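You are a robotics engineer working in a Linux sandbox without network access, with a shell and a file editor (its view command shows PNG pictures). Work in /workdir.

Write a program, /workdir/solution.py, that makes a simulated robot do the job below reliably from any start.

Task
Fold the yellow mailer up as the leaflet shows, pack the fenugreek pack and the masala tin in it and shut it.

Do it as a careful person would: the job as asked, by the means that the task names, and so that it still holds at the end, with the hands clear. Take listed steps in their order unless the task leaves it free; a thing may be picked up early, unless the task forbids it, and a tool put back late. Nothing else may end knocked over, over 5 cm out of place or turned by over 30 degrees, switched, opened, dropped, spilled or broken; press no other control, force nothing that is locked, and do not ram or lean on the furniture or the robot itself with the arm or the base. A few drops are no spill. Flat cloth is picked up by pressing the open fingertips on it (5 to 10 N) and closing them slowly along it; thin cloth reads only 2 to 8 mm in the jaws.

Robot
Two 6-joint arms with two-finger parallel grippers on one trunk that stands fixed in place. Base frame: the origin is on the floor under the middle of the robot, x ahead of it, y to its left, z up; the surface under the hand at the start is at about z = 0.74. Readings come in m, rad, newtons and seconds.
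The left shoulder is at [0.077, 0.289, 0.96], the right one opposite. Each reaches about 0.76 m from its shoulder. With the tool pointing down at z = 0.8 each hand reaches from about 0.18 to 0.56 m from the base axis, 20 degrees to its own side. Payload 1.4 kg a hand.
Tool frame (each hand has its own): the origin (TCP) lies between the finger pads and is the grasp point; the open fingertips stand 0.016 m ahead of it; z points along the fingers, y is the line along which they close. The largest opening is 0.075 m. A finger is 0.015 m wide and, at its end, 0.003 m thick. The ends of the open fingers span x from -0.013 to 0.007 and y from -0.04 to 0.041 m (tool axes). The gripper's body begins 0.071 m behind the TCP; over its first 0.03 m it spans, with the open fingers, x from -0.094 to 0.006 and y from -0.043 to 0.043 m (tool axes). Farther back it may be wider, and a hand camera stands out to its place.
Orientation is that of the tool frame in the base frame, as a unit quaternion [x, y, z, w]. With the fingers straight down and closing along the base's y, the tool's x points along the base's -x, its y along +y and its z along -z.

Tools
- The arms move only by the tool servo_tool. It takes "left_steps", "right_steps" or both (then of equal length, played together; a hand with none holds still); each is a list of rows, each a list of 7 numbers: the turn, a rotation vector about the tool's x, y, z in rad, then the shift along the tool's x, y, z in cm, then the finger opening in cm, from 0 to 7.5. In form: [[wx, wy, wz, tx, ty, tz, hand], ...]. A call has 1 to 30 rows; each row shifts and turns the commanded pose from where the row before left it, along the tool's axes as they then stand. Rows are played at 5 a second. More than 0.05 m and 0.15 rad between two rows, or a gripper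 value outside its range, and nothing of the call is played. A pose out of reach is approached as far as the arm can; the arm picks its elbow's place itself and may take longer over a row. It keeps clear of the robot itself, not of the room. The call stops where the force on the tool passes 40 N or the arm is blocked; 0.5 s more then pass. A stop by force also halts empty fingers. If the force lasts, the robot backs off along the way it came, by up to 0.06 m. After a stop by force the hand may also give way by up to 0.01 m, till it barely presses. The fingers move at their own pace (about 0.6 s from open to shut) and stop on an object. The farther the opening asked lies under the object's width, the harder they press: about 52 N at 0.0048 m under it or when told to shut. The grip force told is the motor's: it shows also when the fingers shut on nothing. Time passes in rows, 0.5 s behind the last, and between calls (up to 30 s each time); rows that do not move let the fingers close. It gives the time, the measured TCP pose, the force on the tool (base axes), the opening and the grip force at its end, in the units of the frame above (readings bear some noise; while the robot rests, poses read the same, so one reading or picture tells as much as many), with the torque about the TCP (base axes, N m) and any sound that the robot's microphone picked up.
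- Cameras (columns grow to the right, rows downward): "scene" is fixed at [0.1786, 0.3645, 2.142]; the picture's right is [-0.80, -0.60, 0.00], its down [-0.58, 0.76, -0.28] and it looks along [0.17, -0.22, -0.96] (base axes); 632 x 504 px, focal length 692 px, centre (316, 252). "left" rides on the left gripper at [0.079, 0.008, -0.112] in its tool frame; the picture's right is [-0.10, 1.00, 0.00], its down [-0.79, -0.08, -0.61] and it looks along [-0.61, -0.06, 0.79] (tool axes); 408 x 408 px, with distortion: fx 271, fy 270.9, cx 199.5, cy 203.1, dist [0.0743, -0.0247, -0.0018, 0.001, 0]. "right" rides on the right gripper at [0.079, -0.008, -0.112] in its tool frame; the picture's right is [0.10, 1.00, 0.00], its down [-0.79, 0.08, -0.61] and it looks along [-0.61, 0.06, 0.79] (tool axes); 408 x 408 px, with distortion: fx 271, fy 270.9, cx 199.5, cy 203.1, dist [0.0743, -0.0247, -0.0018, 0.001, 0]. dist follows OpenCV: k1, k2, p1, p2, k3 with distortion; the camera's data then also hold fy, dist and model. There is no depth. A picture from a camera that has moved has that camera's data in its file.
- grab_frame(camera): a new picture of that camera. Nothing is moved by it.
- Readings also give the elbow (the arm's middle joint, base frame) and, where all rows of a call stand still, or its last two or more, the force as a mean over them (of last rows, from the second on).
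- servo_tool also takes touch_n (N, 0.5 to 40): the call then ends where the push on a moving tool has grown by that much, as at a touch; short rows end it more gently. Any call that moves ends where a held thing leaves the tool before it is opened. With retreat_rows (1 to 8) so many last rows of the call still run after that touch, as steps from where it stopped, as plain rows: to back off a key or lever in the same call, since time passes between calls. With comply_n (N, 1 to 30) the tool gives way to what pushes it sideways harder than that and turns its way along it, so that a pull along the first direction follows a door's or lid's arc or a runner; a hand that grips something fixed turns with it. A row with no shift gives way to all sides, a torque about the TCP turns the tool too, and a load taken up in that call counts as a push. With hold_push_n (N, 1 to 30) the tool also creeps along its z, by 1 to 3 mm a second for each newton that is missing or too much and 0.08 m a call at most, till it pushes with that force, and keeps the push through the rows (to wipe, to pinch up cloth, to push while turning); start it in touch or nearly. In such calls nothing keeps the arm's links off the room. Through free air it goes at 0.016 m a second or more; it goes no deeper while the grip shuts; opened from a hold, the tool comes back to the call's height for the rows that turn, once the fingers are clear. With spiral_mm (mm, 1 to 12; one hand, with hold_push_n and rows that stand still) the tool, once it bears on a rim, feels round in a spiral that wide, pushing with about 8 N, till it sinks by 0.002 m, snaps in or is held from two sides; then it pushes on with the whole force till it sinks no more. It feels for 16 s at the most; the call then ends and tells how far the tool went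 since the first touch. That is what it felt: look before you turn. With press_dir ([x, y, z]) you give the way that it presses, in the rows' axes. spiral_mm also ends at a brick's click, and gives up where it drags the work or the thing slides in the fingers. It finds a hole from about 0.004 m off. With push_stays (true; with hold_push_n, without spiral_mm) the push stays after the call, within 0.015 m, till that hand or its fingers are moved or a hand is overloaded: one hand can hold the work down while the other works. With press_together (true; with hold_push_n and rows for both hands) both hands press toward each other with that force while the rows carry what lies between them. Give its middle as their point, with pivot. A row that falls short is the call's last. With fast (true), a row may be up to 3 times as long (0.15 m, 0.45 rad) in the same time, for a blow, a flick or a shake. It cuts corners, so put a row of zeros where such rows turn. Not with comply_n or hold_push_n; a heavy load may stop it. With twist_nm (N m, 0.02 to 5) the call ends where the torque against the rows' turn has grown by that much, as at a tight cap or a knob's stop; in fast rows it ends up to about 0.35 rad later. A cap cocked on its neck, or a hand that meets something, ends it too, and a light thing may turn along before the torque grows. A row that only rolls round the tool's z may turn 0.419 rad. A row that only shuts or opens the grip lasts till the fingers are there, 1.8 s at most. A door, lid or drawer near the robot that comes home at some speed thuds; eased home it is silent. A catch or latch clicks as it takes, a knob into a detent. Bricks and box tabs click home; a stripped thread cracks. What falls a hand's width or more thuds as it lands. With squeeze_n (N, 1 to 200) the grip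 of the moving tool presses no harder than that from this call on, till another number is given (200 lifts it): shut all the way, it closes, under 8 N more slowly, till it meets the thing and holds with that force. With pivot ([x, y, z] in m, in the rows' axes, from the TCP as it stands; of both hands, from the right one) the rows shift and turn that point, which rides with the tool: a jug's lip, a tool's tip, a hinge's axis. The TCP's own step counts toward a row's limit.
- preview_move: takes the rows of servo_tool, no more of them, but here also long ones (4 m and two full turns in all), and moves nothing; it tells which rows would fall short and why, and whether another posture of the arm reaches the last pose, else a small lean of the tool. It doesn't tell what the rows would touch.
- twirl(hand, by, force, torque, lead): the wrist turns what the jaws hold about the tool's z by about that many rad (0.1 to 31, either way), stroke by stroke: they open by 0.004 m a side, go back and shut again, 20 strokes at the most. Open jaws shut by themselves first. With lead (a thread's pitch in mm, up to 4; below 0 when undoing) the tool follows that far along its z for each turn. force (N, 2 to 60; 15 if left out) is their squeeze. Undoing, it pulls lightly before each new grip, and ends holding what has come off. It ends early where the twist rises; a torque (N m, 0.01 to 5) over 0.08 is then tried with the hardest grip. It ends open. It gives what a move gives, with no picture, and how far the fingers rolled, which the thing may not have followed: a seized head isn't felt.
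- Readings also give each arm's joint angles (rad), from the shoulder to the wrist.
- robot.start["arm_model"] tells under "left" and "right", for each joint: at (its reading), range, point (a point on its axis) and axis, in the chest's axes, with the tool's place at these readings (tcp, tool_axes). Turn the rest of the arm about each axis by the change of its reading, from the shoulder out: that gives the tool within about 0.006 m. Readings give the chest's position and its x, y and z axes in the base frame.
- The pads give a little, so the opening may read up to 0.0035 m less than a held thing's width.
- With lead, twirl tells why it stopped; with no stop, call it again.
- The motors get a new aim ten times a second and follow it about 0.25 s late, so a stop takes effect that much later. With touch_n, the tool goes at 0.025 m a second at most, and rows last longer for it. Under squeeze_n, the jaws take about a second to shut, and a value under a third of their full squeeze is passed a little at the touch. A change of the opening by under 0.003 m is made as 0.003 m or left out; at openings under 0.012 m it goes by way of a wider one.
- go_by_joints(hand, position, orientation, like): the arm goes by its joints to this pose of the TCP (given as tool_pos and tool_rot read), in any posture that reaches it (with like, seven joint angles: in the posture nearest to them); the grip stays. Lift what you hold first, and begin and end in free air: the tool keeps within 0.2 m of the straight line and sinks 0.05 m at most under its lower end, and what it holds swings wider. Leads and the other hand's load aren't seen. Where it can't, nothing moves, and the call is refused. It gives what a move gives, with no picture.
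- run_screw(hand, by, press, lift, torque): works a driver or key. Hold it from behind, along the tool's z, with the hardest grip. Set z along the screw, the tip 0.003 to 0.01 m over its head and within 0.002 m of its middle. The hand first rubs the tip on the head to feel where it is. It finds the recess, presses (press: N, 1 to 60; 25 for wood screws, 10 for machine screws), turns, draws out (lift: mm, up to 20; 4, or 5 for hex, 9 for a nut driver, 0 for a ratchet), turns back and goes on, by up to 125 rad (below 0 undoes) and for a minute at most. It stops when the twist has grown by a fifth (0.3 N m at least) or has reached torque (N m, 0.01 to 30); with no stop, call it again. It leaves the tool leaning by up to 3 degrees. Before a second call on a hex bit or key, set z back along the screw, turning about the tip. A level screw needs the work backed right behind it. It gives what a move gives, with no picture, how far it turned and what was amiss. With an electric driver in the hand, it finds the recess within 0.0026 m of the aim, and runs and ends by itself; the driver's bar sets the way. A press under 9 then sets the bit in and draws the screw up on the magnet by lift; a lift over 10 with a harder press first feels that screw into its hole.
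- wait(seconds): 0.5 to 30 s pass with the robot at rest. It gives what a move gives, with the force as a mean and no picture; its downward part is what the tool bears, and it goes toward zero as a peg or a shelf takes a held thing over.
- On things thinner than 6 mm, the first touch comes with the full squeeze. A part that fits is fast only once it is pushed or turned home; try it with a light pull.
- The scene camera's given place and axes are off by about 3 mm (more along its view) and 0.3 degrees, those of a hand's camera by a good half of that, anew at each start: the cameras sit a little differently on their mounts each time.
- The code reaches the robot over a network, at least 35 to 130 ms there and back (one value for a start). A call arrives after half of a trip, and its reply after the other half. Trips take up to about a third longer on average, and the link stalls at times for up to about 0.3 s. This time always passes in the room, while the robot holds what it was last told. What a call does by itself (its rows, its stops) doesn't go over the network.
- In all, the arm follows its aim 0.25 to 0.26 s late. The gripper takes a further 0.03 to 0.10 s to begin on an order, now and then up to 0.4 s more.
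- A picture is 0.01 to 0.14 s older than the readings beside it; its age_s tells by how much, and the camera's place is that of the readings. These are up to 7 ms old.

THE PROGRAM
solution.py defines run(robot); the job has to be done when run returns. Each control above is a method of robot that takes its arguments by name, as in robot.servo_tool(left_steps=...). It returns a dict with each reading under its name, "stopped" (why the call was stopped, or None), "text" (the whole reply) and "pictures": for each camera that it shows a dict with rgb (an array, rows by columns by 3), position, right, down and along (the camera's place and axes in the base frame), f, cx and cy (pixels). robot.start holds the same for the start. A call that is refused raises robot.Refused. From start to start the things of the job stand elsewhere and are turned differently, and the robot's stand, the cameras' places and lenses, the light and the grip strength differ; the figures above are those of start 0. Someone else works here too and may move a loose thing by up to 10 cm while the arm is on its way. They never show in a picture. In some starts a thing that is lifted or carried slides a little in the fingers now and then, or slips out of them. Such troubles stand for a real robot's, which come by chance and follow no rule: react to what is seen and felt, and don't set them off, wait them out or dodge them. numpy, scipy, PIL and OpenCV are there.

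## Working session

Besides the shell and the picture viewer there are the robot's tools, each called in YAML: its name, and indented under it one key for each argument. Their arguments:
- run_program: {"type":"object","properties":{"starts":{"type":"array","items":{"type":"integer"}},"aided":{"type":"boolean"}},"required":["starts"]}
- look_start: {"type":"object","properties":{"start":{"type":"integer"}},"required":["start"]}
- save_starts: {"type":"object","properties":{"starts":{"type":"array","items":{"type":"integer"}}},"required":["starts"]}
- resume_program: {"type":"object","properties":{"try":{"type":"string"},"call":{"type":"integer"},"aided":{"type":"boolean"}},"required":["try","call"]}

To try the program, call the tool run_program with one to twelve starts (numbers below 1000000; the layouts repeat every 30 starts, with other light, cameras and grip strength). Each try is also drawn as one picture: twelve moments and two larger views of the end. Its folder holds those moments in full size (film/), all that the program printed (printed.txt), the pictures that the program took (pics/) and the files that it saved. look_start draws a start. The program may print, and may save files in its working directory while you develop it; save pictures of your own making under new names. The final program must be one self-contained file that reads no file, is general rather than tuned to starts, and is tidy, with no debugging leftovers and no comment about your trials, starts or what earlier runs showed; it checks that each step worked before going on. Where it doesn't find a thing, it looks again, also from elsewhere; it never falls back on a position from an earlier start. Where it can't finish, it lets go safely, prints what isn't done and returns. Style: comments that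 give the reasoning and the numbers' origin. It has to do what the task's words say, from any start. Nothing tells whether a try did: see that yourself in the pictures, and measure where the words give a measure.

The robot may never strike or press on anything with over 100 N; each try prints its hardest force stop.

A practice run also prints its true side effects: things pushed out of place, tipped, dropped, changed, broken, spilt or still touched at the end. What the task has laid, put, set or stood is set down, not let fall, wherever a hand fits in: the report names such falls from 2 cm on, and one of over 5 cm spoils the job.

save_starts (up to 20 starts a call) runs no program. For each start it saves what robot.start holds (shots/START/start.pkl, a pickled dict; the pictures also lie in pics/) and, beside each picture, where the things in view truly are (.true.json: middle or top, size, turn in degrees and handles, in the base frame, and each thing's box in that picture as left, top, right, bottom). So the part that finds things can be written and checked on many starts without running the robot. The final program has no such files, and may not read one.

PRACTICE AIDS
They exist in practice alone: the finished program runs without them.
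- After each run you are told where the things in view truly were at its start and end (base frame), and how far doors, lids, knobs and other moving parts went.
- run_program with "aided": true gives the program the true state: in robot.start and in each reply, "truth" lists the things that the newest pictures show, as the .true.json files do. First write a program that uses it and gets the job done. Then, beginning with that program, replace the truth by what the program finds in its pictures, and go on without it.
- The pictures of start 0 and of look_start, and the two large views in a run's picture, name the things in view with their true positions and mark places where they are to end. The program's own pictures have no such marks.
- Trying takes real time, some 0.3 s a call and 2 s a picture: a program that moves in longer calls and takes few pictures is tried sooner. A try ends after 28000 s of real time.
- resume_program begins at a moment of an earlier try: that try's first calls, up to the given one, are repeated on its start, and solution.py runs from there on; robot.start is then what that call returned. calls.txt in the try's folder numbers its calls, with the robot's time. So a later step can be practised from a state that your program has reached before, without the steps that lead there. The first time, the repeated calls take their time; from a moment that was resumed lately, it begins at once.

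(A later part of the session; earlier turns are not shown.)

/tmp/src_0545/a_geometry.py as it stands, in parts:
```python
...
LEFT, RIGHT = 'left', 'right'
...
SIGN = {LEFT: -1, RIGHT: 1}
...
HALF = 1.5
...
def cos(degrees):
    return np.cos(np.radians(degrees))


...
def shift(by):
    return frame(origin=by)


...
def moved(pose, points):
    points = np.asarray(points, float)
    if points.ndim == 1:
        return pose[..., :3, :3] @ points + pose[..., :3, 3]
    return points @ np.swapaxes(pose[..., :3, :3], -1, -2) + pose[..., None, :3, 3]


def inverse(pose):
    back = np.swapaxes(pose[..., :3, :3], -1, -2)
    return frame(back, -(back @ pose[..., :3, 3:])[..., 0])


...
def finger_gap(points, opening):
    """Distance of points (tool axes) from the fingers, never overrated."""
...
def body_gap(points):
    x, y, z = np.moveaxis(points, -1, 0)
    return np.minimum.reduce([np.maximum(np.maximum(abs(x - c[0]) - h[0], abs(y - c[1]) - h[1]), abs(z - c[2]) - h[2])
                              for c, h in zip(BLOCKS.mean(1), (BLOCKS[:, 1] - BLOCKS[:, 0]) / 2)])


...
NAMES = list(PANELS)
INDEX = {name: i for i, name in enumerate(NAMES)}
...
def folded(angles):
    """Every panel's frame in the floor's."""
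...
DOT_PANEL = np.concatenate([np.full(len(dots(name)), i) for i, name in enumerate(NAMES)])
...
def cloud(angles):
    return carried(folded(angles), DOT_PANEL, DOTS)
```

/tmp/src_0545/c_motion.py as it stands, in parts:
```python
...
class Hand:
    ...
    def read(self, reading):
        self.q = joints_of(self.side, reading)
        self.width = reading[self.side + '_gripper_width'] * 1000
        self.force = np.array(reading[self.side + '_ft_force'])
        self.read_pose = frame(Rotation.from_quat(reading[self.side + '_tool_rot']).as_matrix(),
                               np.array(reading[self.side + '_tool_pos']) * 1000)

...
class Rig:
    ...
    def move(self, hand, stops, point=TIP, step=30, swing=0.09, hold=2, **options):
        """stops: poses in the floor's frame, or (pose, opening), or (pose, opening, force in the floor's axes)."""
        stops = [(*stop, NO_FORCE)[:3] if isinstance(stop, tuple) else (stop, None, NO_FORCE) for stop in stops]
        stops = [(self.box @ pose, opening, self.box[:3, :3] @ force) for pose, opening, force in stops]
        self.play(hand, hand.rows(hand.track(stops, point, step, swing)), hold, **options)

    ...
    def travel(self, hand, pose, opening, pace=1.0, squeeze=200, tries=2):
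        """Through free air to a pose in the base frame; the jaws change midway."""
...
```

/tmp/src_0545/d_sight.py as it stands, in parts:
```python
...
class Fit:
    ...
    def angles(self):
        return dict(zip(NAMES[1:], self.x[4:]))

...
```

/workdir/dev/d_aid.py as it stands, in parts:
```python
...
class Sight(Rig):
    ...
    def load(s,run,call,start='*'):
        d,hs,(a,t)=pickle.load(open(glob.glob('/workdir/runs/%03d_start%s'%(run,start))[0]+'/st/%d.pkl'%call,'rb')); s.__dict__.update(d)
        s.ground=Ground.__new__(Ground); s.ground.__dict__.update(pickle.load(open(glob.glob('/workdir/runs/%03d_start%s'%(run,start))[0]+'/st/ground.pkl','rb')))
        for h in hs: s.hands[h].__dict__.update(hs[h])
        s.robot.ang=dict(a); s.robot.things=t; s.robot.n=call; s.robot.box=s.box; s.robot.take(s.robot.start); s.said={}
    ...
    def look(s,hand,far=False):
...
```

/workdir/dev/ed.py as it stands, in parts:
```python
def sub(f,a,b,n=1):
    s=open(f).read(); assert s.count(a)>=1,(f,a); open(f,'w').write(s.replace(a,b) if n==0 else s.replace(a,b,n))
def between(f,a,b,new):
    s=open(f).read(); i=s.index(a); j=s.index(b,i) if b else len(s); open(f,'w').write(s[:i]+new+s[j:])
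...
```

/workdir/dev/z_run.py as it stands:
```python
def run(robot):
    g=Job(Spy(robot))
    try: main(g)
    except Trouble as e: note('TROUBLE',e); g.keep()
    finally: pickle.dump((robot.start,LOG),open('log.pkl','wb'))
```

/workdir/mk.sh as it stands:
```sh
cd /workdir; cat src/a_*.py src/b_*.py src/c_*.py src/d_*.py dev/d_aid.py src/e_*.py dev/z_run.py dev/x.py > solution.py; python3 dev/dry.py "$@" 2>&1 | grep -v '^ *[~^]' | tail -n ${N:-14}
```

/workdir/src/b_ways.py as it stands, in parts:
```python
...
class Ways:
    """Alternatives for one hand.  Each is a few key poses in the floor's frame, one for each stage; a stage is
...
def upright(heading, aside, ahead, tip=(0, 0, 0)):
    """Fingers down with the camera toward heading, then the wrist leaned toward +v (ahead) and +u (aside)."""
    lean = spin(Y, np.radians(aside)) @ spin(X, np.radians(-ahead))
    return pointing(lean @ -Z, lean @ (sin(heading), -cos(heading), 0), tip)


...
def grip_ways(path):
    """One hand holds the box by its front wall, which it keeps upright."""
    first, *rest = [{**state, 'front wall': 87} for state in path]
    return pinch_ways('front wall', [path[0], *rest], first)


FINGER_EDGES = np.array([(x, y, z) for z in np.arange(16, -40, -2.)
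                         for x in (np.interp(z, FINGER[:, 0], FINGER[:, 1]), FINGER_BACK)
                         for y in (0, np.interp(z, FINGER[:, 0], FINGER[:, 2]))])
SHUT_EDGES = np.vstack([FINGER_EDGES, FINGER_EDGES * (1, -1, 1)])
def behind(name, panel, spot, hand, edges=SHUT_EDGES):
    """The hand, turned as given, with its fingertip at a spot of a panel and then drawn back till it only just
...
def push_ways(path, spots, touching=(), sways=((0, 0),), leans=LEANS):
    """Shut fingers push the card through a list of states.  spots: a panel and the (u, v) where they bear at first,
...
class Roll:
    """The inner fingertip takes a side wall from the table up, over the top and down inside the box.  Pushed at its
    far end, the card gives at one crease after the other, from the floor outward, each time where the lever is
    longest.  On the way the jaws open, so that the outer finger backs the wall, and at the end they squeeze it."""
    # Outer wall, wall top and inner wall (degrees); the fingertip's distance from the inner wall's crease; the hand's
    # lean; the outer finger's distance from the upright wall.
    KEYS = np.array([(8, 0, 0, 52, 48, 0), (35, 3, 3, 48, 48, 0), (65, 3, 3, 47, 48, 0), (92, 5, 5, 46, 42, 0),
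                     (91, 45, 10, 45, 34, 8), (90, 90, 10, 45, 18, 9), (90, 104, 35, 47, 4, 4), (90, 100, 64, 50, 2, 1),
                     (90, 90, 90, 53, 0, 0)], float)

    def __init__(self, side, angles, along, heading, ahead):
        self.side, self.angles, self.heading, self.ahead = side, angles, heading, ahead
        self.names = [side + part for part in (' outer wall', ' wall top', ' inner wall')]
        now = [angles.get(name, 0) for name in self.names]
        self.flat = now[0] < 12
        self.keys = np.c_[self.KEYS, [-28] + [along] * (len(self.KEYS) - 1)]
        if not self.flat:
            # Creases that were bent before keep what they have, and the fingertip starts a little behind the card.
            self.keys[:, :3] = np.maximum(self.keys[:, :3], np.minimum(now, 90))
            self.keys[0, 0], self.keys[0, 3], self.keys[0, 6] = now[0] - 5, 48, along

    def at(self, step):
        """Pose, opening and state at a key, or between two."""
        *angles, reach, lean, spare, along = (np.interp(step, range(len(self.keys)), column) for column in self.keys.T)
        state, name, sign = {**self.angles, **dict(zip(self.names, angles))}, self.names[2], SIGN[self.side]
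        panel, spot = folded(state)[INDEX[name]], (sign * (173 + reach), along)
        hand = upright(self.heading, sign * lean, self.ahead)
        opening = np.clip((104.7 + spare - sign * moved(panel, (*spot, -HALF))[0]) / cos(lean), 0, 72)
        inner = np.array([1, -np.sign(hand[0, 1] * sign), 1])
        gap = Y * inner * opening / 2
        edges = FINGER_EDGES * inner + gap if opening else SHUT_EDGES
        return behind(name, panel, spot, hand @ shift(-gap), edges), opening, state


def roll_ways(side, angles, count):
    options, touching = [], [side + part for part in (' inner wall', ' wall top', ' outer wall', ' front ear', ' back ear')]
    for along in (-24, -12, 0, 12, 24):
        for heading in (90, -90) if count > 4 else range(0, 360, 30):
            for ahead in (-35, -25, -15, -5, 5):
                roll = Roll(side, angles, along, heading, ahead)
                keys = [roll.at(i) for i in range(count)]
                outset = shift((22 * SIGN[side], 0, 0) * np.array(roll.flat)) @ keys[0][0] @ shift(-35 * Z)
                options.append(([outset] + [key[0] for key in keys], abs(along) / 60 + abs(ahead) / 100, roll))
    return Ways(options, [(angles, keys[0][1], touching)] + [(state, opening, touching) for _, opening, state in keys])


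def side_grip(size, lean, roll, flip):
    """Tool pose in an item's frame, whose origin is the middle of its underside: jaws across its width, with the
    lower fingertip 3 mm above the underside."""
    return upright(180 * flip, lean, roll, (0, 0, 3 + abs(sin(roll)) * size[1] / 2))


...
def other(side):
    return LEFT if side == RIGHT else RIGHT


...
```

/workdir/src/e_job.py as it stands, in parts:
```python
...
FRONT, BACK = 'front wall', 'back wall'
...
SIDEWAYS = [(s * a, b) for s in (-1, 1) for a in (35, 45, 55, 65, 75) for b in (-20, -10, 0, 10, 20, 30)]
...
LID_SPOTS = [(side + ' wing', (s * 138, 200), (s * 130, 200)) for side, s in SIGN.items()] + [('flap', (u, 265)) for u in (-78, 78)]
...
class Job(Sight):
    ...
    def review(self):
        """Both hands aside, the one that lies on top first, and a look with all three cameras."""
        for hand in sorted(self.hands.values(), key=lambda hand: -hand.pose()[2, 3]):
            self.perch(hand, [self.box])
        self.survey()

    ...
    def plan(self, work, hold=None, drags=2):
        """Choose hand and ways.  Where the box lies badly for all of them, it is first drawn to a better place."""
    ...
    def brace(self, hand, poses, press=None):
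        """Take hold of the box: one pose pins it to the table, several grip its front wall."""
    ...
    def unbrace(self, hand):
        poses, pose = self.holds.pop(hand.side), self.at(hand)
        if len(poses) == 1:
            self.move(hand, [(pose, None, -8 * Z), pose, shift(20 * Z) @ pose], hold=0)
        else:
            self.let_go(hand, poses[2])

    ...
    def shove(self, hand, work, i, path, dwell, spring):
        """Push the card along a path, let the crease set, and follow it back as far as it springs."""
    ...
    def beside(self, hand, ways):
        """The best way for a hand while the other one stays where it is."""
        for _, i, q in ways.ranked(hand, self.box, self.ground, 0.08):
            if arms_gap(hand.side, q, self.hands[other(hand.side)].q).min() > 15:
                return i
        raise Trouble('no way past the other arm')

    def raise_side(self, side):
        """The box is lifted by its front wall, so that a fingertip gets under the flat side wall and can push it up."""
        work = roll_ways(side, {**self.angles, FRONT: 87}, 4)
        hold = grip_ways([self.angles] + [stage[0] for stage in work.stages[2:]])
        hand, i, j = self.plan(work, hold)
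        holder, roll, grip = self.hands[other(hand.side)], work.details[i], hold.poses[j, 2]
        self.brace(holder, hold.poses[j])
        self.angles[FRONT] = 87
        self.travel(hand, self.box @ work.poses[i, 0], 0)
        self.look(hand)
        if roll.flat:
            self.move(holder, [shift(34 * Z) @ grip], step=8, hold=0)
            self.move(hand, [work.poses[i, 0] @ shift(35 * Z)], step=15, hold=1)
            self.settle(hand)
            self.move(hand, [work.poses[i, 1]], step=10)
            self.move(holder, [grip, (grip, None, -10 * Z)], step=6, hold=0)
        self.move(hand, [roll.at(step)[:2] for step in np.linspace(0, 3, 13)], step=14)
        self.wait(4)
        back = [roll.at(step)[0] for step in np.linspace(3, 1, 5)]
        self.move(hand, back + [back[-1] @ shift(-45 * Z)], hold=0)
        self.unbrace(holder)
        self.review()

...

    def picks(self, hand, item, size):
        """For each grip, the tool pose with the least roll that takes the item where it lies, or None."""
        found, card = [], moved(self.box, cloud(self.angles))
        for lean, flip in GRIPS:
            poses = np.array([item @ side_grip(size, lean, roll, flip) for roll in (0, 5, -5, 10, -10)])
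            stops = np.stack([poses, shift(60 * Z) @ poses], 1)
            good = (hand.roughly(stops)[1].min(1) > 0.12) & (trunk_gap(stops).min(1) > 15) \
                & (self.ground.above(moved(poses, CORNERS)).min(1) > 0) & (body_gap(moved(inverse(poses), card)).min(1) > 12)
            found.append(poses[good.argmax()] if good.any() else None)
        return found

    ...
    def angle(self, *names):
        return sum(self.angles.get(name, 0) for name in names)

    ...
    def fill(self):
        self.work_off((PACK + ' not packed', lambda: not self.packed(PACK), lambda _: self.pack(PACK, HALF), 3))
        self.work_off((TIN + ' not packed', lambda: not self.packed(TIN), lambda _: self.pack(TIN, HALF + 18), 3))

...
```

```bash
cd /workdir && grep -n "" runs/076_start0/out.txt | sed -n '/left wall not locked 0/,$p' | cut -c1-170 | head -50; ls runs/076_start0/st | sort -n | tail -50 | tr '\n' ' '; cat dev/x_roll.py | head -70
```

```text
178:-- left wall not locked 0
179:plan 0.19 left room 3 [43 -69 75 h3 l45,-2] [-195 0 74 h-71 l-42,-25]
180:408 r 18 -67 43 F 2 -2 12 w3 B(1 -4 -1) FW=88 RFE=85 ROW=50
181:412 l -79 8 196 F -0 4 2 w0 tilt5 FW=92 RFE=88 LFE=88 ROW=44 BW=90 RIW=59 RBE=86 L=18 RLW=-16
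182:414 l -112 109 225 F 2 -5 -2 w0 FW=88 RFE=84 LFE=84 BW=83 RBE=83 L=12 RLW=-1
183:417 l -104 -3 108 F -3 1 -1 w17 LFE=90 LOW=90 BW=80 LWT=5 LIW=4 LBE=90
184:418 l -85 -3 80 F -1 0 4 w62 LWT=38 LIW=14 LBE=91
185:419 l -77 -2 50 F -0 -1 4 w66 LWT=69 LIW=25 LBE=94
186:420 l -82 -0 27 F -1 -3 4 w42 BW=82 LWT=72 LIW=64
187:421 l -94 0 14 F -1 0 4 w23 LIW=92 LBE=89
188:422 !! ['stopped in row 5 (left hand): the held thing left the tool; the commanded pose is now the measured one']
189:422 l -99 1 14 F -1 0 -0 w11 LWT=68 LIW=110
190:425 l -100 -23 81 F -2 -1 -1 w28 B(-3 0 0) tilt1 LFE=86 LOW=56 LWT=40 LIW=65 LBE=82
191:426 r 10 -44 151 F -3 3 1 w40 B(-2 0 0) FW=83 RFE=80 LFE=83 LOW=54 L=9
192:431 == t=1048 [368. 155. -87.] B(-2 0 0) LOW=51
193:-- left wall not locked 1
194:plan 0.36 left room 6 [71 -69 78 h2 l30,-3] [-108 -12 81 h-71 l-42,-25]
195:TROUBLE the jaws shut on nothing
196:442 == t=1064 [368. 155. -87.] 
197:TROUBLE right wall not locked
389.pkl 390.pkl 391.pkl 392.pkl 393.pkl 394.pkl 396.pkl 397.pkl 398.pkl 399.pkl 400.pkl 401.pkl 403.pkl 404.pkl 405.pkl 406.pkl 407.pkl 408.pkl 409.pkl 410.pkl 411.pkl 412.pkl 413.pkl 414.pkl 415.pkl 416.pkl 417.pkl 418.pkl 419.pkl 420.pkl 421.pkl 422.pkl 423.pkl 424.pkl 425.pkl 426.pkl 427.pkl 428.pkl 430.pkl 431.pkl 432.pkl 433.pkl 434.pkl 435.pkl 436.pkl 437.pkl 438.pkl 439.pkl 441.pkl 442.pkl def roll(self, side):
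    up={**self.angles, FRONT: 90, BACK: 86}
    work = roll_ways(side, up)
    hold = grip_ways([self.angles] + [stage[0] for stage in work.stages[2:]])
    hand, i, j = self.plan(work, hold)
    holder, roll = self.hands[other(hand.side)], work.details[i]
    self.brace(holder, hold.poses[j])
    if self.angle(BACK)<86:
        self.angles[FRONT]=90
        path=[dict(self.angles),{**self.angles,BACK:101}]
        c=[]
        for w in (push_ways('flap',path,[((u,275),) for u in (-60,-30,0,30,60)],('lid',)),push_ways('lid',path,[((SIGN[side]*78,v),) for v in (145,170,200,225)],(BACK,side+' wing','flap'),[(0,0)],[(SIGN[side]*a,b) for a in (45,55,65,75) for b in (-10,0,10,20,30)])):
            rk=[r for r in w.ranked(hand,self.box,self.ground,.08) if min(arms_gap(hand.side,q,holder.q) for q in r[2])>20]
            k=rk[0][1]; note('nudge',len(rk),rk[0][0],w.room[k],self.tell(w.poses[k,1])); c.append((rk[0][0],k,w))
        _,k,w=max(c,key=lambda t:t[0])
        self.travel(hand,self.box@w.poses[k,0],0); self.look(hand)
        self.move(hand,w.poses[k,1:],step=10); self.wait(5)
        self.move(hand,list(w.poses[k,4:][::-1])+[w.poses[k,4]@shift(-45*Z)],step=8); self.angles[BACK]=86
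    self.travel(hand, self.box @ work.poses[i, 0], roll.at(0)[1])
    self.look(hand)
    self.settle(hand)
    last = len(roll.keys) - 1
    self.fine=3
    self.move(hand, [roll.at(step)[:2] for step in np.arange(0, last - 1, 0.2)], step=12, hold=0, squeeze_n=200)
    self.fine=2
    self.move(hand, [roll.at(step)[:2] for step in np.linspace(last - 1, last, 7)], hold=0, squeeze_n=30)
    end = roll.at(last)[0]
    self.fine=0
    self.move(hand, [(end, 0)], hold=8, squeeze_n=15); self.view(hand.side)
    self.move(hand, [(end, 0,-10*Z)], hold=5); self.view(hand.side)
    self.move(hand, [(end, 0,-10*Z)], hold=5,squeeze_n=45); self.view(hand.side)
    self.move(hand, [(end, hand.width + 20)] * 4 + [end @ shift(-70 * Z)], hold=0, squeeze_n=200)
    self.unbrace(holder)
    self.review()
def crack(self,side):
    outer, top, inner = (side + part for part in (' outer wall', ' wall top', ' inner wall'))
    ears = {f'{side} {end} ear': 92 for end in ('front', 'back')}
    entry={**self.angles,FRONT:90,outer:min(85,self.angle(outer,top,inner)),top:0,inner:0}
    path=[dict(self.angles),{**entry,**ears,outer:92,top:8},{**entry,**ears,outer:92,top:45}]
    work=pinch_ways(inner,path,entry,(outer,top,*ears),list(deep_grasps(side)),70)
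    hold=grip_ways(path)
    hand,i,j=self.plan(work,hold); helper=self.hands[other(hand.side)]
    self.brace(helper,hold.poses[j])
    self.travel(hand, self.box @ work.poses[i, 0], 44)
    self.look(hand)
    self.move(hand,[work.poses[i,1]],step=15,hold=1)
    self.move(hand,[(work.poses[i,1],16),(work.poses[i,2],10)],step=5); self.settle(hand)
    self.move(hand,[(work.poses[i,2],0)],hold=4,squeeze_n=200); self.view(hand.side)
    parts = np.linspace(0, 1, 13)
    arc = [folded(between([entry] + path[1:], part))[INDEX[inner]] @ work.details[i] for part in parts]
    self.fine=2
    self.move(hand, [(pose, 0, -6 * Z) for pose in arc[1:]], step=14)
    self.fine=0; self.wait(3)
    self.move(hand, [(pose, 0) for pose in arc[3:][::-1]])
    self.move(hand, [(arc[3],44)]*4+[arc[3]@shift(-88*Z)],hold=0)
    self.unbrace(helper); self.review()
def main(g):
    g.load(68,352,19); g.loud=False
    g.lift_side(RIGHT)
    g.loud=True; g.snap='w'
    if getattr(g,'dry',0): g.angles['right outer wall']=44; g.robot.ang.update(g.angles)
    crack(g,RIGHT)
    if g.angle('right wall top')>4 or getattr(g,'dry',0): roll(g,RIGHT)
```

```bash
cd /workdir && ls start0/pics; ls runs | tail -8; cat dev/lab.py; python3 -c "
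import json
d=json.load(open('shots/0/pics/'+[f for f in __import__('os').listdir('shots/0/pics') if 'scene.true' in f][0]))
for t in d['things']:
    if 'wall' in t['name'] and 'left' in t['name'] or t['name']=='yellow mailer' or 'flap' in t['name'] or t['name'].endswith(' lid'): print(t)
print([k for k in d])
"
```

```text
000_left.json
000_left.png
000_right.json
000_right.png
000_scene.json
000_scene.png
075_start19
075_start3
076_start0
076_start10
076_start13
076_start21
076_start5
076_start8
import sys,time,pickle,glob,os; sys.path[:0]=['/workdir/dev','/workdir']
exec(''.join(open('/workdir/src/'+f).read() for f in('a_geometry.py','b_ways.py','c_motion.py','d_sight.py')))
np.set_printoptions(precision=1,suppress=True,linewidth=170)
def logs(run,start='*'): return pickle.load(open(glob.glob('/workdir/runs/%03d_start%s'%(run,start))[0]+'/log.pkl','rb'))[1]
def mkview(l,raw=False,seat=None):
    n,c,rd,r,ang,box=l[:6]; H={h:Hand(h,rd) for h in SIDES}
    if len(l)>6:
        for h in H:
            for k in('seat',) if raw else l[6][h]: H[h].__dict__[k]=l[6][h][k]
    if seat is not None and c in H: H[c].seat=seat[c]
    return View(r['pictures'][c],H.values(),H.get(c))
def draw(f,k,zoom=1,crop=None):
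    v=f.views[k]; P=f.panels(); own,spots,across,inside=f.edges(k,P); im=v.picture['rgb'][...,::-1].copy(); im=(255*(im/255.)**.8).astype(np.uint8); im[v.seen<.5]//=2
    q=project(v.picture,moved(inverse(f.camera(k)),carried(P,own,spots))); o=np.zeros(2)
    if not v.rider:
        c=project(v.picture,moved(inverse(f.camera(k)),P[0,:3,3]+(30,0,30))); zoom=408/(v.picture['f']/np.linalg.norm(P[0,:3,3]-v.pose[:3,3])*560); o=204-c*zoom
    elif zoom!=1: o=204-q.mean(0)*zoom
    im=cv2.warpAffine(im,np.array([[zoom,0,o[0]],[0,zoom,o[1]]],float),(408,408),flags=cv2.INTER_CUBIC)
    if len(own):
        found,clear,_,_=f.measure(k,P,(own,spots,across,inside),2)
        for p,a,b,i in zip(q*zoom+o,found,clear,inside): cv2.circle(im,tuple(p.round().astype(int).tolist()),1,((255,0,0) if i else (0,160,0)) if b>.5 and abs(a)<1.5 else (0,0,255),-1)
    return im
def sheet(ims,nc=4):
    ims=list(ims)
    while len(ims)%nc and len(ims)>nc: ims.append(ims[0]*0)
    cv2.imwrite('/workdir/v/a.png',np.vstack([np.hstack(ims[k:k+nc]) for k in range(0,len(ims),nc)]))
{'name': 'yellow mailer', 'centre': [0.398, 0.166, 0.741], 'size': [0.206, 0.123, 0.003], 'yaw': -63.0, 'tilt': 0, 'foot_top_z': [0.74, 0.743], 'box': [251, 253, 321, 360]}
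{'name': 'yellow mailer left outer wall', 'centre': [0.338, 0.287, 0.741], 'moves': 'turns', 'axis': [0.89, 0.45, 0.0], 'pivot': [0.352, 0.258, 0.741], 'now': 0.0, 'shut_open': [90.0, 0.0], 'box': [245, 350, 312, 393]}
{'name': 'yellow mailer left wall top', 'centre': [0.322, 0.318, 0.741], 'moves': 'turns', 'axis': [0.89, 0.45, 0.0], 'pivot': [0.323, 0.314, 0.741], 'now': 0.0, 'shut_open': [90.0, 0.0], 'box': [246, 381, 305, 395]}
{'name': 'yellow mailer left inner wall', 'centre': [0.306, 0.348, 0.741], 'handles': [[0.296, 0.369, 0.741]], 'moves': 'turns', 'axis': [0.89, 0.45, 0.0], 'pivot': [0.32, 0.321, 0.741], 'now': 0.0, 'shut_open': [90.0, 0.0], 'box': [241, 384, 304, 426]}
['time_s', 'things']
```

```bash
cd /workdir && grep -n "" runs/076_start0/out.txt | sed -n '120,178p' | grep -v settle | cut -c1-190; sed -n '1,30p' dev/card.py | cut -c1-200
```

```text
120:plan 0.39 left room 7 [80 -30 2 h31 l15,5] [-147 85 34 h-0 l-44,-10]
121:273 l -69 34 36 F -2 1 -2 w0 BW=74 LBE=135
122:275 l -145 14 73 F -0 0 -1 w0 LBE=80
123:281 == t=690 [ 379.  121. -105.] 
124:-- right front ear not in 0
125:drag [ 379.  121. -105.] [400. 160. -85.]
126:292 == t=717 [393. 158. -86.] B(1 -7 -1)
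127:plan 1.50 right room 14 [-40 -30 2 h-90 l-0,-10] [143 -83 19 h36 l44,-10]
128:299 r 83 -38 25 F 5 -2 2 w0 FW=72 RFE=135
129:301 r 145 -40 57 F -2 1 -2 w0 RFE=80
130:308 == t=764 [393. 158. -86.] 
131:-- right back ear not in 0
132:plan -0.23 right room 2 [-125 -20 2 h-59 l-15,-10] [147 94 28 h-148 l29,-10]
133:315 r 69 45 41 F 4 -4 0 w0 BW=68 RBE=139
134:317 r 126 24 89 F -2 2 -0 w0 RBE=83
135:323 == t=808 [393. 158. -86.] 
136:-- right wall not lifted 0
137:plan 1.84 right room 13 [-77 -80 78 h180 l-0,-3] [226 -28 4 h-101 l46,-15]
138:328 l -76 -74 35 F 1 -3 9 w3 B(3 -12 -0) FW=89
139:331 l -77 -66 73 F -2 1 -2 w3 B(1 -6 -0) tilt17 FW=71
141:338 l -78 -72 35 F -1 1 10 w3 B(-1 -7 1) FW=89 ROW=6 RWT=3 RIW=2
142:339 r 101 2 107 F 3 -5 2 w17 B(-2 -5 2) RFE=89 ROW=88 RWT=6 RIW=6 RBE=89
143:341 r 229 -7 95 F -1 2 -0 w17 B(-2 -5 2) RFE=85 ROW=47 RWT=1 RIW=1 RBE=83
144:342 l -73 -63 87 F -1 -0 -2 w40 B(-2 -5 2) FW=83 RFE=80
145:348 == t=865 [376. 156. -84.] B(-2 -5 2)
146:-- left wall not lifted 0
147:plan 1.95 left room 16 [77 -69 81 h-0 l-0,-3] [-226 -28 5 h-86 l-48,-5]
148:352 r 74 -65 38 F 2 -2 12 w2 B(-0 -3 -0) FW=87 RFE=84
149:355 r 73 -62 67 F -1 0 -3 w2 B(-0 -2 -0) tilt11 FW=76 RFE=80
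150:356 l -246 -35 4 F -1 -0 2 w0 B(-1 -2 -0) tilt13 FW=75
152:360 r 72 -67 38 F 0 0 12 w3 B(-0 -2 -0) FW=88 RFE=84 ROW=46 LOW=6 BW=70 LWT=3 LIW=2
153:361 l -102 -4 106 F -2 3 -0 w17 B(3 3 -3) LFE=89 LOW=88 LWT=7 LIW=7 LBE=89
154:363 l -236 -3 94 F 0 -0 -2 w17 B(3 3 -3) LFE=84 LOW=48 LWT=1 LIW=1 LBE=80
155:364 r 70 -62 83 F 1 1 -1 w40 B(3 3 -3) FW=83 RFE=80
156:369 == t=915 [376. 153. -87.] B(3 3 -3)
157:-- right wall not locked 0
158:plan 0.53 right room 6 [-82 -69 80 h179 l-15,-3] [195 -12 74 h-109 l42,-25]
159:373 l -75 -74 38 F -0 -0 1 w44 
160:374 l -77 -70 37 F 0 -2 12 w3 B(-0 -5 0) FW=87 RFE=84 L=10
161:377 r 140 105 124 F 0 0 1 w0 
162:378 r 134 28 124 F -0 7 -0 w0 LOW=46 RBE=87 LBE=87 RLW=30
163:380 r 166 102 156 F 0 -0 -2 w0 BW=83 LBE=80 RLW=15
164:383 r 112 -10 99 F 6 -3 1 w17 RFE=89 ROW=89 RIW=-1 RBE=89 RLW=78
165:384 r 84 -10 81 F 4 -4 2 w62 RWT=38 RIW=14 RBE=96 RLW=44
166:385 r 73 -7 58 F 4 -3 4 w66 RWT=36 RIW=57
167:386 r 75 -7 53 F 10 -5 11 w48 RFE=92 ROW=90 RWT=11 RIW=99 RBE=91
168:387 r 77 -7 51 F 7 -4 18 w48 RWT=8 RIW=102
169:388 r 77 -7 51 F 9 -7 17 w48 
170:389 r 77 -5 51 F 8 -8 15 w47 RFE=90
171:390 r 80 -11 42 F 4 -3 29 w47 RIW=105
172:391 r 88 -39 79 F -3 3 -0 w67 RFE=86 ROW=58 RWT=20 RIW=68 RBE=83
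173:392 l -80 -62 86 F 1 -1 -1 w40 FW=83 RFE=82 ROW=52 RIW=61
174:397 == t=983 [372. 154. -87.] BW=64 L=8
175:-- right wall not locked 1
176:TROUBLE the card leaves no room for the hand
177:404 == t=991 [372. 154. -87.] 
178:-- left wall not locked 0
import numpy as np, cv2
from kin0 import *
rad=np.radians
def unit(v): v=np.asarray(v,float); return v/np.maximum(np.linalg.norm(v,axis=-1,keepdims=True),1e-12)
def both(h): return h+[(-u,v) for u,v in h[::-1]]
EAR=[(100,66),(153,66),(157,70),(157,106),(133,119),(100,122)]
PAN={'B':(None,None,None,both([(103.2,-61.5),(103.2,61.5)])),
 'FW':('B',(0,-61.5),(0,-1),both([(100,-61.5),(100,-124.5)])),
 'BW':('B',(0,61.5),(0,1),both([(100,61.5),(100,125)])),
 'L':('BW',(0,125),(0,1),both([(92,125),(92,243)])),
 'TF':('L',(0,243),(0,1),both([(87,243),(87,280),(81,294),(67,300)]))}
for n,s in(('R',1),('L',-1)):
    m=lambda P:[(s*u,v) for u,v in P]
    PAN[n+'FE']=('FW',(s*100,-94),(s,0),m([(u,-v) for u,v in EAR])); PAN[n+'BE']=('BW',(s*100,94),(s,0),m(EAR))
    PAN[n+'OW']=('B',(s*103.2,0),(s,0),m([(103.2,-61.5),(166.3,-61.5),(166.3,61.5),(103.2,61.5)]))
    PAN[n+'WT']=(n+'OW',(s*166.3,0),(s,0),m([(166.3,-58.5),(173,-58.5),(173,58.5),(166.3,58.5)]))
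    PAN[n+'IW']=(n+'WT',(s*173,0),(s,0),m([(173,-58.5),(235,-56),(235,56),(173,58.5)]))
    PAN[n+'LW']=('L',(s*92,198),(s,0),m([(92,125),(110,135),(130,156),(146,180),(146,217),(92,236)]))
NAMES=list(PAN)
def ccw(P):
    P=np.array(P,float); e=np.roll(P,-1,0); return P if (P[:,0]*e[:,1]-P[:,1]*e[:,0]).sum()>0 else P[::-1]
POLY={k:ccw(v[3]) for k,v in PAN.items()}
SLOTS=[ccw([(su*94,sv*18),(su*100,sv*18),(su*100,sv*45),(su*94,sv*45)])[::-1] for su in(1,-1) for sv in(1,-1)]
def frames(ang):
    T={}
    for k,(par,p,o,_) in PAN.items():
        if par is None: T[k]=(np.eye(3),np.zeros(3)); continue
        R=rv(np.array([o[1],-o[0],0])*rad(ang.get(k,0))); p=np.array([*p,0.]); Rp,tp=T[par]; T[k]=(Rp@R,tp+Rp@(p-R@p))
    return np.array([T[k][0] for k in NAMES]),np.array([T[k][1] for k in NAMES])
def at(ang,k,u,v,w=0): R,t=frames(ang); i=NAMES.index(k); return R[i]@[u,v,w]+t[i]
```

```bash
cd /workdir && cp -r src /tmp/src_0630 && cat > /tmp/p1.py <<'EOF'
exec(open('dev/ed.py').read())
between(B,"    # Outer wall, wall top and inner wall (degrees)","def side_grip(", '''    # Outer wall, wall top and inner wall (degrees); the fingertip's distance from the inner wall's crease; the hand's
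    # lean; the outer finger's distance from the upright wall; the push (N).
    RAISE = [(8, 0, 0, 52, 48, 0, 0), (35, 3, 3, 48, 48, 0, 0), (65, 3, 3, 47, 48, 0, 0), (92, 5, 5, 46, 42, 0, 0)]
    OVER = [(40, 0, 0, 36, 48, 0, 0), (65, 3, 3, 36, 47, 0, 2), (91, 6, 5, 35, 42, 0, 3), (91, 22, 12, 33, 38, 6, 6.5),
            (91, 58, 14, 28, 28, 9, 8), (90, 80, 15, 21, 21, 9, 12), (90, 100, 16, 19, 16, 9, 14),
            (90, 102, 38, 26, 6, 3, 11), (90, 100, 64, 40, 2, 0, 7), (90, 90, 90, 50, 0, 0, 0)]

    def __init__(self, keys, side, angles, along, heading, ahead):
        self.side, self.angles, self.heading, self.ahead = side, angles, heading, ahead
        self.names = [side + part for part in (' outer wall', ' wall top', ' inner wall')]
        now = [angles.get(name, 0) for name in self.names]
        self.flat = now[0] < 12
        self.keys = np.c_[keys, [-28] + [along] * (len(keys) - 1)]
        if not self.flat:
            # Creases that were bent before keep what they have, and the fingertip starts a little behind the card.
            self.keys[:, :3] = np.maximum(self.keys[:, :3], np.minimum(now, 90))
            self.keys[0, 0], self.keys[0, -1] = now[0] - 5, along

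    def at(self, step):
        """Pose, opening, push and state at a key, or between two."""
        *angles, reach, lean, spare, push, along = (np.interp(step, range(len(self.keys)), column) for column in self.keys.T)
        state, name, sign = {**self.angles, **dict(zip(self.names, angles))}, self.names[2], SIGN[self.side]
        panel, spot = folded(state)[INDEX[name]], (sign * (173 + reach), along)
        hand = upright(self.heading, sign * lean, self.ahead)
        opening = np.clip((104.7 + spare - sign * moved(panel, (*spot, -HALF))[0]) / cos(lean), 0, 72)
        inner = np.array([1, -np.sign(hand[0, 1] * sign), 1])
        gap = Y * inner * opening / 2
        edges = FINGER_EDGES * inner + gap if opening else SHUT_EDGES
        return behind(name, panel, spot, hand @ shift(-gap), edges), opening, push * panel[:3, 2], state


def roll_ways(keys, side, angles):
    options, touching = [], [side + part for part in (' inner wall', ' wall top', ' outer wall', ' front ear', ' back ear')]
    for along in (-30, -20, -10, 0, 12, 24):
        for heading in (-90,) if keys is Roll.OVER else range(0, 360, 30):
            for ahead in (-42, -35, -25, -15, -5, 5):
                roll = Roll(keys, side, angles, along, heading, ahead)
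                stops = [roll.at(i) for i in range(len(keys))]
                outset = shift((22 * SIGN[side], 0, 0) * np.array(roll.flat)) @ stops[0][0] @ shift(-35 * Z)
                options.append(([outset] + [stop[0] for stop in stops], abs(along) / 80 + abs(ahead) / 150, roll))
    return Ways(options, [(angles, stops[0][1], touching)] + [(state, opening, touching) for _, opening, _, state in stops])


''')
sub(E,"roll_ways(side, {**self.angles, FRONT: 87}, 4)","roll_ways(Roll.RAISE, side, {**self.angles, FRONT: 87})")
between(E,"    def roll(self, side):","    def picks(", '''    def roll(self, side):
        wing = side + ' wing'
        work = roll_ways(Roll.OVER, side, {**self.angles, FRONT: 87, BACK: 90, wing: self.angle(wing) + 8})
        hold = grip_ways([self.angles] + [stage[0] for stage in work.stages[2:]])
        hand, i, j = self.plan(work, hold)
        holder, roll = self.hands[other(hand.side)], work.details[i]
        self.brace(holder, hold.poses[j])
        self.angles[FRONT] = 87
        if self.angle(BACK) < 80:
            path = [dict(self.angles), {**self.angles, BACK: 96}]
            nudges = push_ways(path, LID_SPOTS, (BACK, 'lid'), leans=SIDEWAYS)
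            self.shove(hand, nudges, self.beside(hand, nudges), path, 3, 20)
            self.angles[BACK] = 84
        self.travel(hand, self.box @ work.poses[i, 0], 0)
        self.look(hand)
        self.move(hand, [roll.at(step)[:3] for step in np.arange(0, 2.1, 0.2)], step=12, hold=0, squeeze_n=200)
        for key, count, dwell in ((2, 6, 0), (3, 10, 0), (4, 7, 0), (5, 7, 20), (6, 7, 0), (7, 7, 0), (8, 7, 0)):
            with suppress(Slip):
                self.move(hand, [roll.at(key + (k + 1) / count)[:3] for k in range(count)], step=12, hold=dwell, squeeze_n=35)
        end = roll.at(9)[0]
        with suppress(Slip):
            self.move(hand, [(end, 0)], hold=6, squeeze_n=25)
        self.move(hand, [(end, hand.width + 20)] * 4 + [end @ shift(-75 * Z)], hold=0, squeeze_n=200)
        self.unbrace(holder)
        self.review()

''')
EOF
cat dev/ed.py; python3 /tmp/p1.py; cat > dev/x.py <<'EOF'
def main(g):
    g.load(76,369,0); g.loud=True
    g.roll(RIGHT)
EOF
cat dev/dry.py; sh mk.sh 0
```

```text
def sub(f,a,b,n=1):
    s=open(f).read(); assert s.count(a)>=1,(f,a); open(f,'w').write(s.replace(a,b) if n==0 else s.replace(a,b,n))
def between(f,a,b,new):
    s=open(f).read(); i=s.index(a); j=s.index(b,i) if b else len(s); open(f,'w').write(s[:i]+new+s[j:])
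A,B,C,D,E,F,XX='src/a_geometry.py','src/b_ways.py','src/c_motion.py','src/d_sight.py','src/e_job.py','dev/d_aid.py','dev/x.py'
# dry run: an ideal robot; the card does not move
import sys,os,pickle,runpy,glob,time,numpy as np
os.makedirs('/tmp/dry%s'%sys.argv[1:2][0:1].__repr__().strip("[]'"),exist_ok=True); os.chdir('/tmp/dry%s'%sys.argv[1:2].__repr__().strip("[]'")); sys.path.insert(0,'/workdir')
from util import load
G=runpy.run_path('/workdir/solution.py'); st,tr=load(int(sys.argv[1]) if len(sys.argv)>1 else 19); st['truth']=[]
class Rb:
    start=st; Refused=Exception; T=0
    def servo_tool(s,**k): s.T+=.2*len(k.get('left_steps') or k.get('right_steps'))+.7; return dict(st,t=s.T,stopped=None,text='t:')
    def wait(s,seconds): s.T+=seconds; return dict(st,t=s.T,stopped=None,text='t:')
    def grab_frame(s,camera): return {'pictures':{camera:None}}
def heard(s,r):
    for h in s.hands.values(): h.q=h.goal; h.read_pose=G['forward'](h.side,h.q)[0]; h.width=max(h.opening,3) if h.opening<30 or h.opening>74 else (54 if h.opening<44.5 else h.opening+6)
G['Rig'].heard=heard; G['Sight'].loud=False; G['Sight'].dry=True; rb=Rb(); t=time.time(); g=G['Job'](G['Spy'](rb))
g.robot.things={k:v for k,v in tr.items() if 'yellow' not in k}
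try: G['main'](g); ok='dry ok'
except G['Trouble'] as e: ok='TROUBLE %s'%e
print(''.join(l for l in open('out.txt') if '==' not in l and ' F ' not in l),end=''); print(ok,'%.0f s sim, %.0f s cpu'%(rb.T,time.time()-t))
drag [376. 153. -87.] [420. 160. -75.]
plan 0.20 right room 1 [-82 -69 80 h179 l-15,-3] [188 -10 64 h-117 l37,-35]
dry ok 79 s sim, 5 s cpu
```

```bash
cd /workdir && cat > /tmp/t1.py <<'EOF'
exec(open('/workdir/dev/lab.py').read())
ang={'front wall':87,'back wall':90,'lid':10,'right wing':8,'left front ear':84,'right front ear':84,'left back ear':83,'right back ear':83,'left outer wall':48,'right outer wall':46}
touch=['right'+p for p in (' inner wall', ' wall top', ' outer wall', ' front ear', ' back ear')]
for along in (-30,-20,-10,0,12):
  row=[]
  for ahead in (-42,-35,-25,-15,-5):
    r=Roll(Roll.OVER,'right',ang,along,-90,ahead); best=(99,)
    for i in range(10):
        P,w,f,st=r.at(i); pts=cloud(st); loc=moved(inverse(P),pts); g=body_gap(loc)-3; fg=finger_gap(loc,w); fg[np.isin(DOT_PANEL,[INDEX[n] for n in touch])]=99; fg[pts[:,2]<2]=99
        for nm,a in (('b',g),('f',fg)):
            if a.min()<best[0]: best=(a.min(),nm,i,''.join(x[0] for x in NAMES[DOT_PANEL[a.argmin()]].split()))
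    row.append('%4.0f %s%d %-4s'%(best[0]-1.5,*best[1:]))
  print(along,' | '.join(row))
EOF
python3 /tmp/t1.py
```

```text
-30   -8 f9 fw   |   -7 f9 fw   |    4 f9 fw   |   -8 b4 rw   |  -24 b4 rw  
-20   -7 f9 fw   |    2 f9 fw   |   -1 b6 rw   |  -17 b5 rw   |  -25 b4 rw  
-10   -2 b9 fw   |    3 b9 rwt  |   -9 b6 rw   |  -24 b6 rw   |  -25 b4 rw  
0   -2 b9 rwt  |   -2 b7 rw   |  -15 b7 rw   |  -24 b8 l    |  -29 b8 rw  
12   -2 b9 row  |  -10 b7 rw   |  -24 b7 rw   |  -25 b5 rw   |  -33 b9 rw  
```

```bash
cd /workdir && cat > /tmp/p1.py <<'EOF'
exec(open('dev/ed.py').read())
between(B,"    # Outer wall, wall top and inner wall (degrees)","    def __init__(self, keys, side", '''    # Outer wall, wall top and inner wall (degrees); the fingertip's distance from the inner wall's crease; the hand's
    # lean; the outer finger's distance from the upright wall; the push (N); the shift toward the front that keeps the
    # hand off the lid's wing.
    RAISE = [(8, 0, 0, 52, 48, 0, 0, 0), (35, 3, 3, 48, 48, 0, 0, 0), (65, 3, 3, 47, 48, 0, 0, 0), (92, 5, 5, 46, 42, 0, 0, 0)]
    OVER = [(40, 0, 0, 36, 44, 0, 0, 20), (65, 3, 3, 36, 44, 0, 2, 20), (91, 6, 5, 35, 40, 0, 3, 20), (91, 22, 12, 33, 36, 6, 6.5, 20),
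            (91, 58, 14, 28, 28, 9, 8, 20), (90, 80, 15, 21, 21, 9, 12, 20), (90, 100, 16, 19, 16, 9, 14, 20),
            (90, 102, 38, 26, 6, 3, 11, 14), (90, 100, 64, 36, 2, 0, 7, 6), (90, 90, 90, 43, 0, 0, 0, 0)]

''')
sub(B,"self.keys = np.c_[keys, [-28] + [along] * (len(keys) - 1)]","self.keys = np.array(keys, float)\n        self.keys[:, -1] = along - self.keys[:, -1]")
sub(B,"""        if not self.flat:
            # Creases""","""        if self.flat:
            self.keys[0, -1] = -28
        else:
            # Creases""")
sub(B,"self.keys[0, 0], self.keys[0, -1] = now[0] - 5, along","self.keys[0, 0] = now[0] - 5")
sub(B,"for along in (-30, -20, -10, 0, 12, 24):","for along in (-24, -16, -8, 0, 12, 24):")
sub(B,"for ahead in (-42, -35, -25, -15, -5, 5):","for ahead in (-38, -31, -24, -15, -5, 5):")
EOF
python3 /tmp/p1.py; sed -i 's/(-30,-20,-10,0,12)/(-24,-16,-8,0)/; s/(-42,-35,-25,-15,-5)/(-38,-31,-24,-15)/' /tmp/t1.py; python3 /tmp/t1.py; sh mk.sh 0
```

```text
-24   -1 f9 fw   |    5 f8 fw   |    4 b9 rw   |   -6 b9 rw  
-16    5 f8 fw   |    8 b9 rw   |   -3 b9 rw   |  -14 b9 rw  
-8    5 b9 row  |    1 b9 rw   |   -8 b9 rw   |  -20 b9 rw  
0    6 b9 rw   |   -4 b9 rw   |  -12 b9 rw   |  -24 b9 rw  
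drag [376. 153. -87.] [420. 120. -75.]
plan 0.59 right room 5 [-82 -69 80 h179 l-15,-3] [190 -28 62 h-118 l33,-38]
dry ok 79 s sim, 6 s cpu
```

```bash
cd /workdir && cat > dev/x.py <<'EOF'
def main(g):
    g.load(76,369,0); g.loud=True
    for side in (RIGHT,LEFT):
        g.roll(side)
        if getattr(g,'dry',0): continue
        if g.angle(side+' wall top',side+' inner wall')<165: return
    if getattr(g,'dry',0): return
    g.loud=False
    g.fill()
EOF
sh mk.sh 0
```

```text
drag [376. 153. -87.] [420. 120. -75.]
plan 0.59 right room 5 [-82 -69 80 h179 l-15,-3] [190 -28 62 h-118 l33,-38]
drag [420. 120. -75.] [440. 160. -95.]
plan 0.95 left room 6 [82 -66 80 h1 l15,-3] [-186 -20 67 h-62 l-33,-38]
dry ok 149 s sim, 10 s cpu
```

resume_program:
  try: "076_start0"
  call: 369
  aided: true

```text
start 0: the program ran to its end; ended at 1004 s after 39 calls; force stops 0; side effects: none; picture: runs/077_start0/film.png
truly, at the start (base frame, m): yellow mailer middle [0.398, 0.166, 0.741], turned -63.0 degrees; fenugreek pack middle [0.498, -0.222, 0.758], turned -40.0 degrees; yellow mailer inside top [0.402, 0.168, 0.743], turned -63.0 degrees; masala tin middle [0.438, -0.294, 0.758], turned -40.0 degrees; yellow mailer front wall middle [0.316, 0.124, 0.741], turned to 0.0 degrees (shut 90.0, open 0.0); yellow mailer right front ear middle [0.374, 0.011, 0.741], turned to -0.0 degrees (shut 90.0, open 0.0); yellow mailer left front ear middle [0.259, 0.238, 0.741], turned to -0.0 degrees (shut 90.0, open 0.0); yellow mailer right outer wall middle [0.459, 0.046, 0.741], turned to 0.0 degrees (shut 90.0, open 0.0); yellow mailer left outer wall middle [0.338, 0.287, 0.741], turned to 0.0 degrees (shut 90.0, open 0.0); yellow mailer back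 wall middle [0.482, 0.208, 0.741], turned to -0.0 degrees (shut 90.0, open 0.0); yellow mailer right wall top middle [0.475, 0.015, 0.741], turned to 0.0 degrees (shut 90.0, open 0.0); yellow mailer left wall top middle [0.322, 0.318, 0.741], turned to 0.0 degrees (shut 90.0, open 0.0); yellow mailer right inner wall middle [0.491, -0.016, 0.741], turned to 0.0 degrees (shut 90.0, open 0.0); yellow mailer right back ear middle [0.538, 0.094, 0.741], turned to 0.0 degrees (shut 90.0, open 0.0); yellow mailer left inner wall middle [0.306, 0.348, 0.741], turned to 0.0 degrees (shut 90.0, open 0.0); yellow mailer left back ear middle [0.423, 0.321, 0.741], turned to 0.0 degrees (shut 90.0, open 0.0)
truly, at the end (base frame, m): yellow mailer middle [0.419, 0.12, 0.741], turned -76.0 degrees; fenugreek pack middle [0.498, -0.222, 0.758], turned -40.0 degrees; yellow mailer inside top [0.423, 0.121, 0.743], turned -76.0 degrees; masala tin middle [0.438, -0.294, 0.758], turned -40.0 degrees; yellow mailer left inner wall middle [0.378, 0.289, 0.813], turned to 1.3 degrees (shut 90.0, open 0.0); yellow mailer left lid wing middle [0.456, 0.248, 0.865], turned to 0.6 degrees (shut 90.0, open 0.0); yellow mailer right inner wall middle [0.449, -0.001, 0.824], turned to 14.5 degrees (shut 90.0, open 0.0); yellow mailer left wall top middle [0.383, 0.266, 0.788], turned to 1.2 degrees (shut 90.0, open 0.0); yellow mailer right front ear middle [0.405, 0.009, 0.776], turned to 80.2 degrees (shut 90.0, open 0.0); yellow mailer front wall middle [0.354, 0.104, 0.772], turned to 80.0 degrees (shut 90.0, open 0.0); yellow mailer tuck flap middle [0.478, 0.135, 0.951], turned to 1.0 degrees (shut 90.0, open 0.0); yellow mailer right wall top middle [0.453, -0.017, 0.794], turned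 to 54.4 degrees (shut 90.0, open 0.0); yellow mailer right lid wing middle [0.507, 0.023, 0.865], turned to 8.9 degrees (shut 90.0, open 0.0); yellow mailer left front ear middle [0.355, 0.214, 0.776], turned to 77.3 degrees (shut 90.0, open 0.0); yellow mailer left outer wall middle [0.389, 0.242, 0.764], turned to 44.7 degrees (shut 90.0, open 0.0); yellow mailer right outer wall middle [0.448, 0.001, 0.766], turned to 51.5 degrees (shut 90.0, open 0.0)
truly, parts that move: yellow mailer front wall turns from 90 (shut) to 0 (open) degrees: 0 at the start, 0 to 138.8 on the way, 80 at the end; yellow mailer right front ear turns from 90 (shut) to 0 (open) degrees: -0 at the start, -6.1 to 135.6 on the way, 80.2 at the end; yellow mailer left front ear turns from 90 (shut) to 0 (open) degrees: -0 at the start, -6.1 to 140.3 on the way, 77.3 at the end; yellow mailer right outer wall turns from 90 (shut) to 0 (open) degrees: 0 at the start, 0 to 90.5 on the way, 51.5 at the end; yellow mailer left outer wall turns from 90 (shut) to 0 (open) degrees: 0 at the start, 0 to 89.1 on the way, 44.7 at the end; yellow mailer back wall turns from 90 (shut) to 0 (open) degrees: -0 at the start, -0.5 to 99.9 on the way, 82.6 at the end; yellow mailer right wall top turns from 90 (shut) to 0 (open) degrees: 0 at the start, 0 to 93.9 on the way, 54.4 at the end; yellow mailer left wall top turns from 90 (shut) to 0 (open) degrees: 0 at the start, 0 to 7.3 on the way, 1.2 at the end
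```

```bash
cd /workdir && cut -c1-170 runs/077_start0/out.txt
```

```text
drag [376. 153. -87.] [420. 120. -75.]
373 r 74 -69 42 F -0 1 1 w43 FW=83 RFE=80 LFE=83 ROW=46 LOW=48 BW=70 RBE=83 LBE=80 L=10 RLW=7
374 r 73 -68 40 F -1 -0 5 w3 B(-0 -4 0)
375 r 122 -11 39 F -4 3 2 w2 B(36 36 11) FW=85
376 r 71 -69 82 F 1 -0 -0 w40 B(-1 -6 -1) FW=83
380 == t=935 [414. 119. -76.] B(-1 -6 -1)
plan 0.56 right room 5 [-82 -69 80 h179 l-15,-3] [190 -28 62 h-118 l33,-38]
383 l -75 -74 38 F -0 1 2 w45 
384 l -78 -70 36 F 1 -1 13 w3 B(1 -4 0) FW=87 RFE=83
387 r 136 102 114 F 0 8 -0 w0 
388 r 132 39 124 F 2 5 -0 w0 tilt1 ROW=44 LOW=45 RBE=88 LBE=88 RLW=12
390 r 182 97 149 F 0 -2 -1 w0 BW=83 LBE=80 RLW=9
393 r 95 -30 101 F 3 -3 1 w12 RFE=90 ROW=90 RWT=11 RIW=9 RBE=90
394 r 84 -30 90 F 2 -1 2 w36 RWT=31 RIW=14
395 r 76 -33 80 F 7 -8 18 w50 RWT=54 RIW=4
396 r 79 -33 74 F 4 -10 23 w42 RWT=62
397 r 84 -32 67 F 1 -11 24 w35 RWT=74 RIW=2
398 r 88 -32 61 F -2 -13 25 w27 RWT=85
399 r 98 -5 65 F 0 -14 22 w19 B(-3 16 4) FW=85 RFE=88 ROW=83 RWT=94 RIW=4 RBE=88
400 r 68 30 63 F 1 -3 8 w10 B(-5 20 5) ROW=87 RIW=14
401 r 66 25 54 F 0 -1 4 w0 B(-4 20 4) BW=85 RIW=24
402 r 92 -43 81 F -1 2 0 w20 B(2 11 -1) RFE=86 ROW=64 RWT=78 RIW=20 RBE=85
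403 l -78 -64 87 F 0 -1 -2 w40 B(-0 10 0) FW=80 RFE=82 LFE=77 ROW=60
408 == t=1003 [419. 120. -76.] B(-0 10 0) RFE=80 ROW=52 BW=83 RWT=54 RIW=14
```

```bash
cd /workdir && cat > /tmp/p1.py <<'EOF'
exec(open('dev/ed.py').read())
between(B,"    OVER = [","    def __init__(self, keys, side", '''    OVER = [(40, 0, 0, 36, 44, 0, 0, 20), (65, 3, 3, 36, 44, 0, 1, 20), (91, 6, 5, 35, 40, 10, 2, 20), (91, 22, 12, 33, 36, 24, 3, 20),
            (91, 58, 14, 28, 28, 20, 6, 20), (90, 80, 15, 21, 21, 14, 10, 20), (90, 100, 16, 19, 16, 9, 13, 20),
            (90, 102, 38, 26, 6, 3, 9, 14), (90, 100, 64, 36, 2, 0, 4, 6), (90, 90, 90, 43, 0, 0, 0, 0)]

''')
EOF
python3 /tmp/p1.py; sh mk.sh 0
```

```text
drag [376. 153. -87.] [420. 120. -75.]
plan 0.59 right room 5 [-82 -69 80 h179 l-15,-3] [190 -28 62 h-118 l33,-38]
drag [420. 120. -75.] [440. 160. -95.]
plan 0.95 left room 6 [82 -66 80 h1 l15,-3] [-186 -20 67 h-62 l-33,-38]
dry ok 149 s sim, 13 s cpu
```

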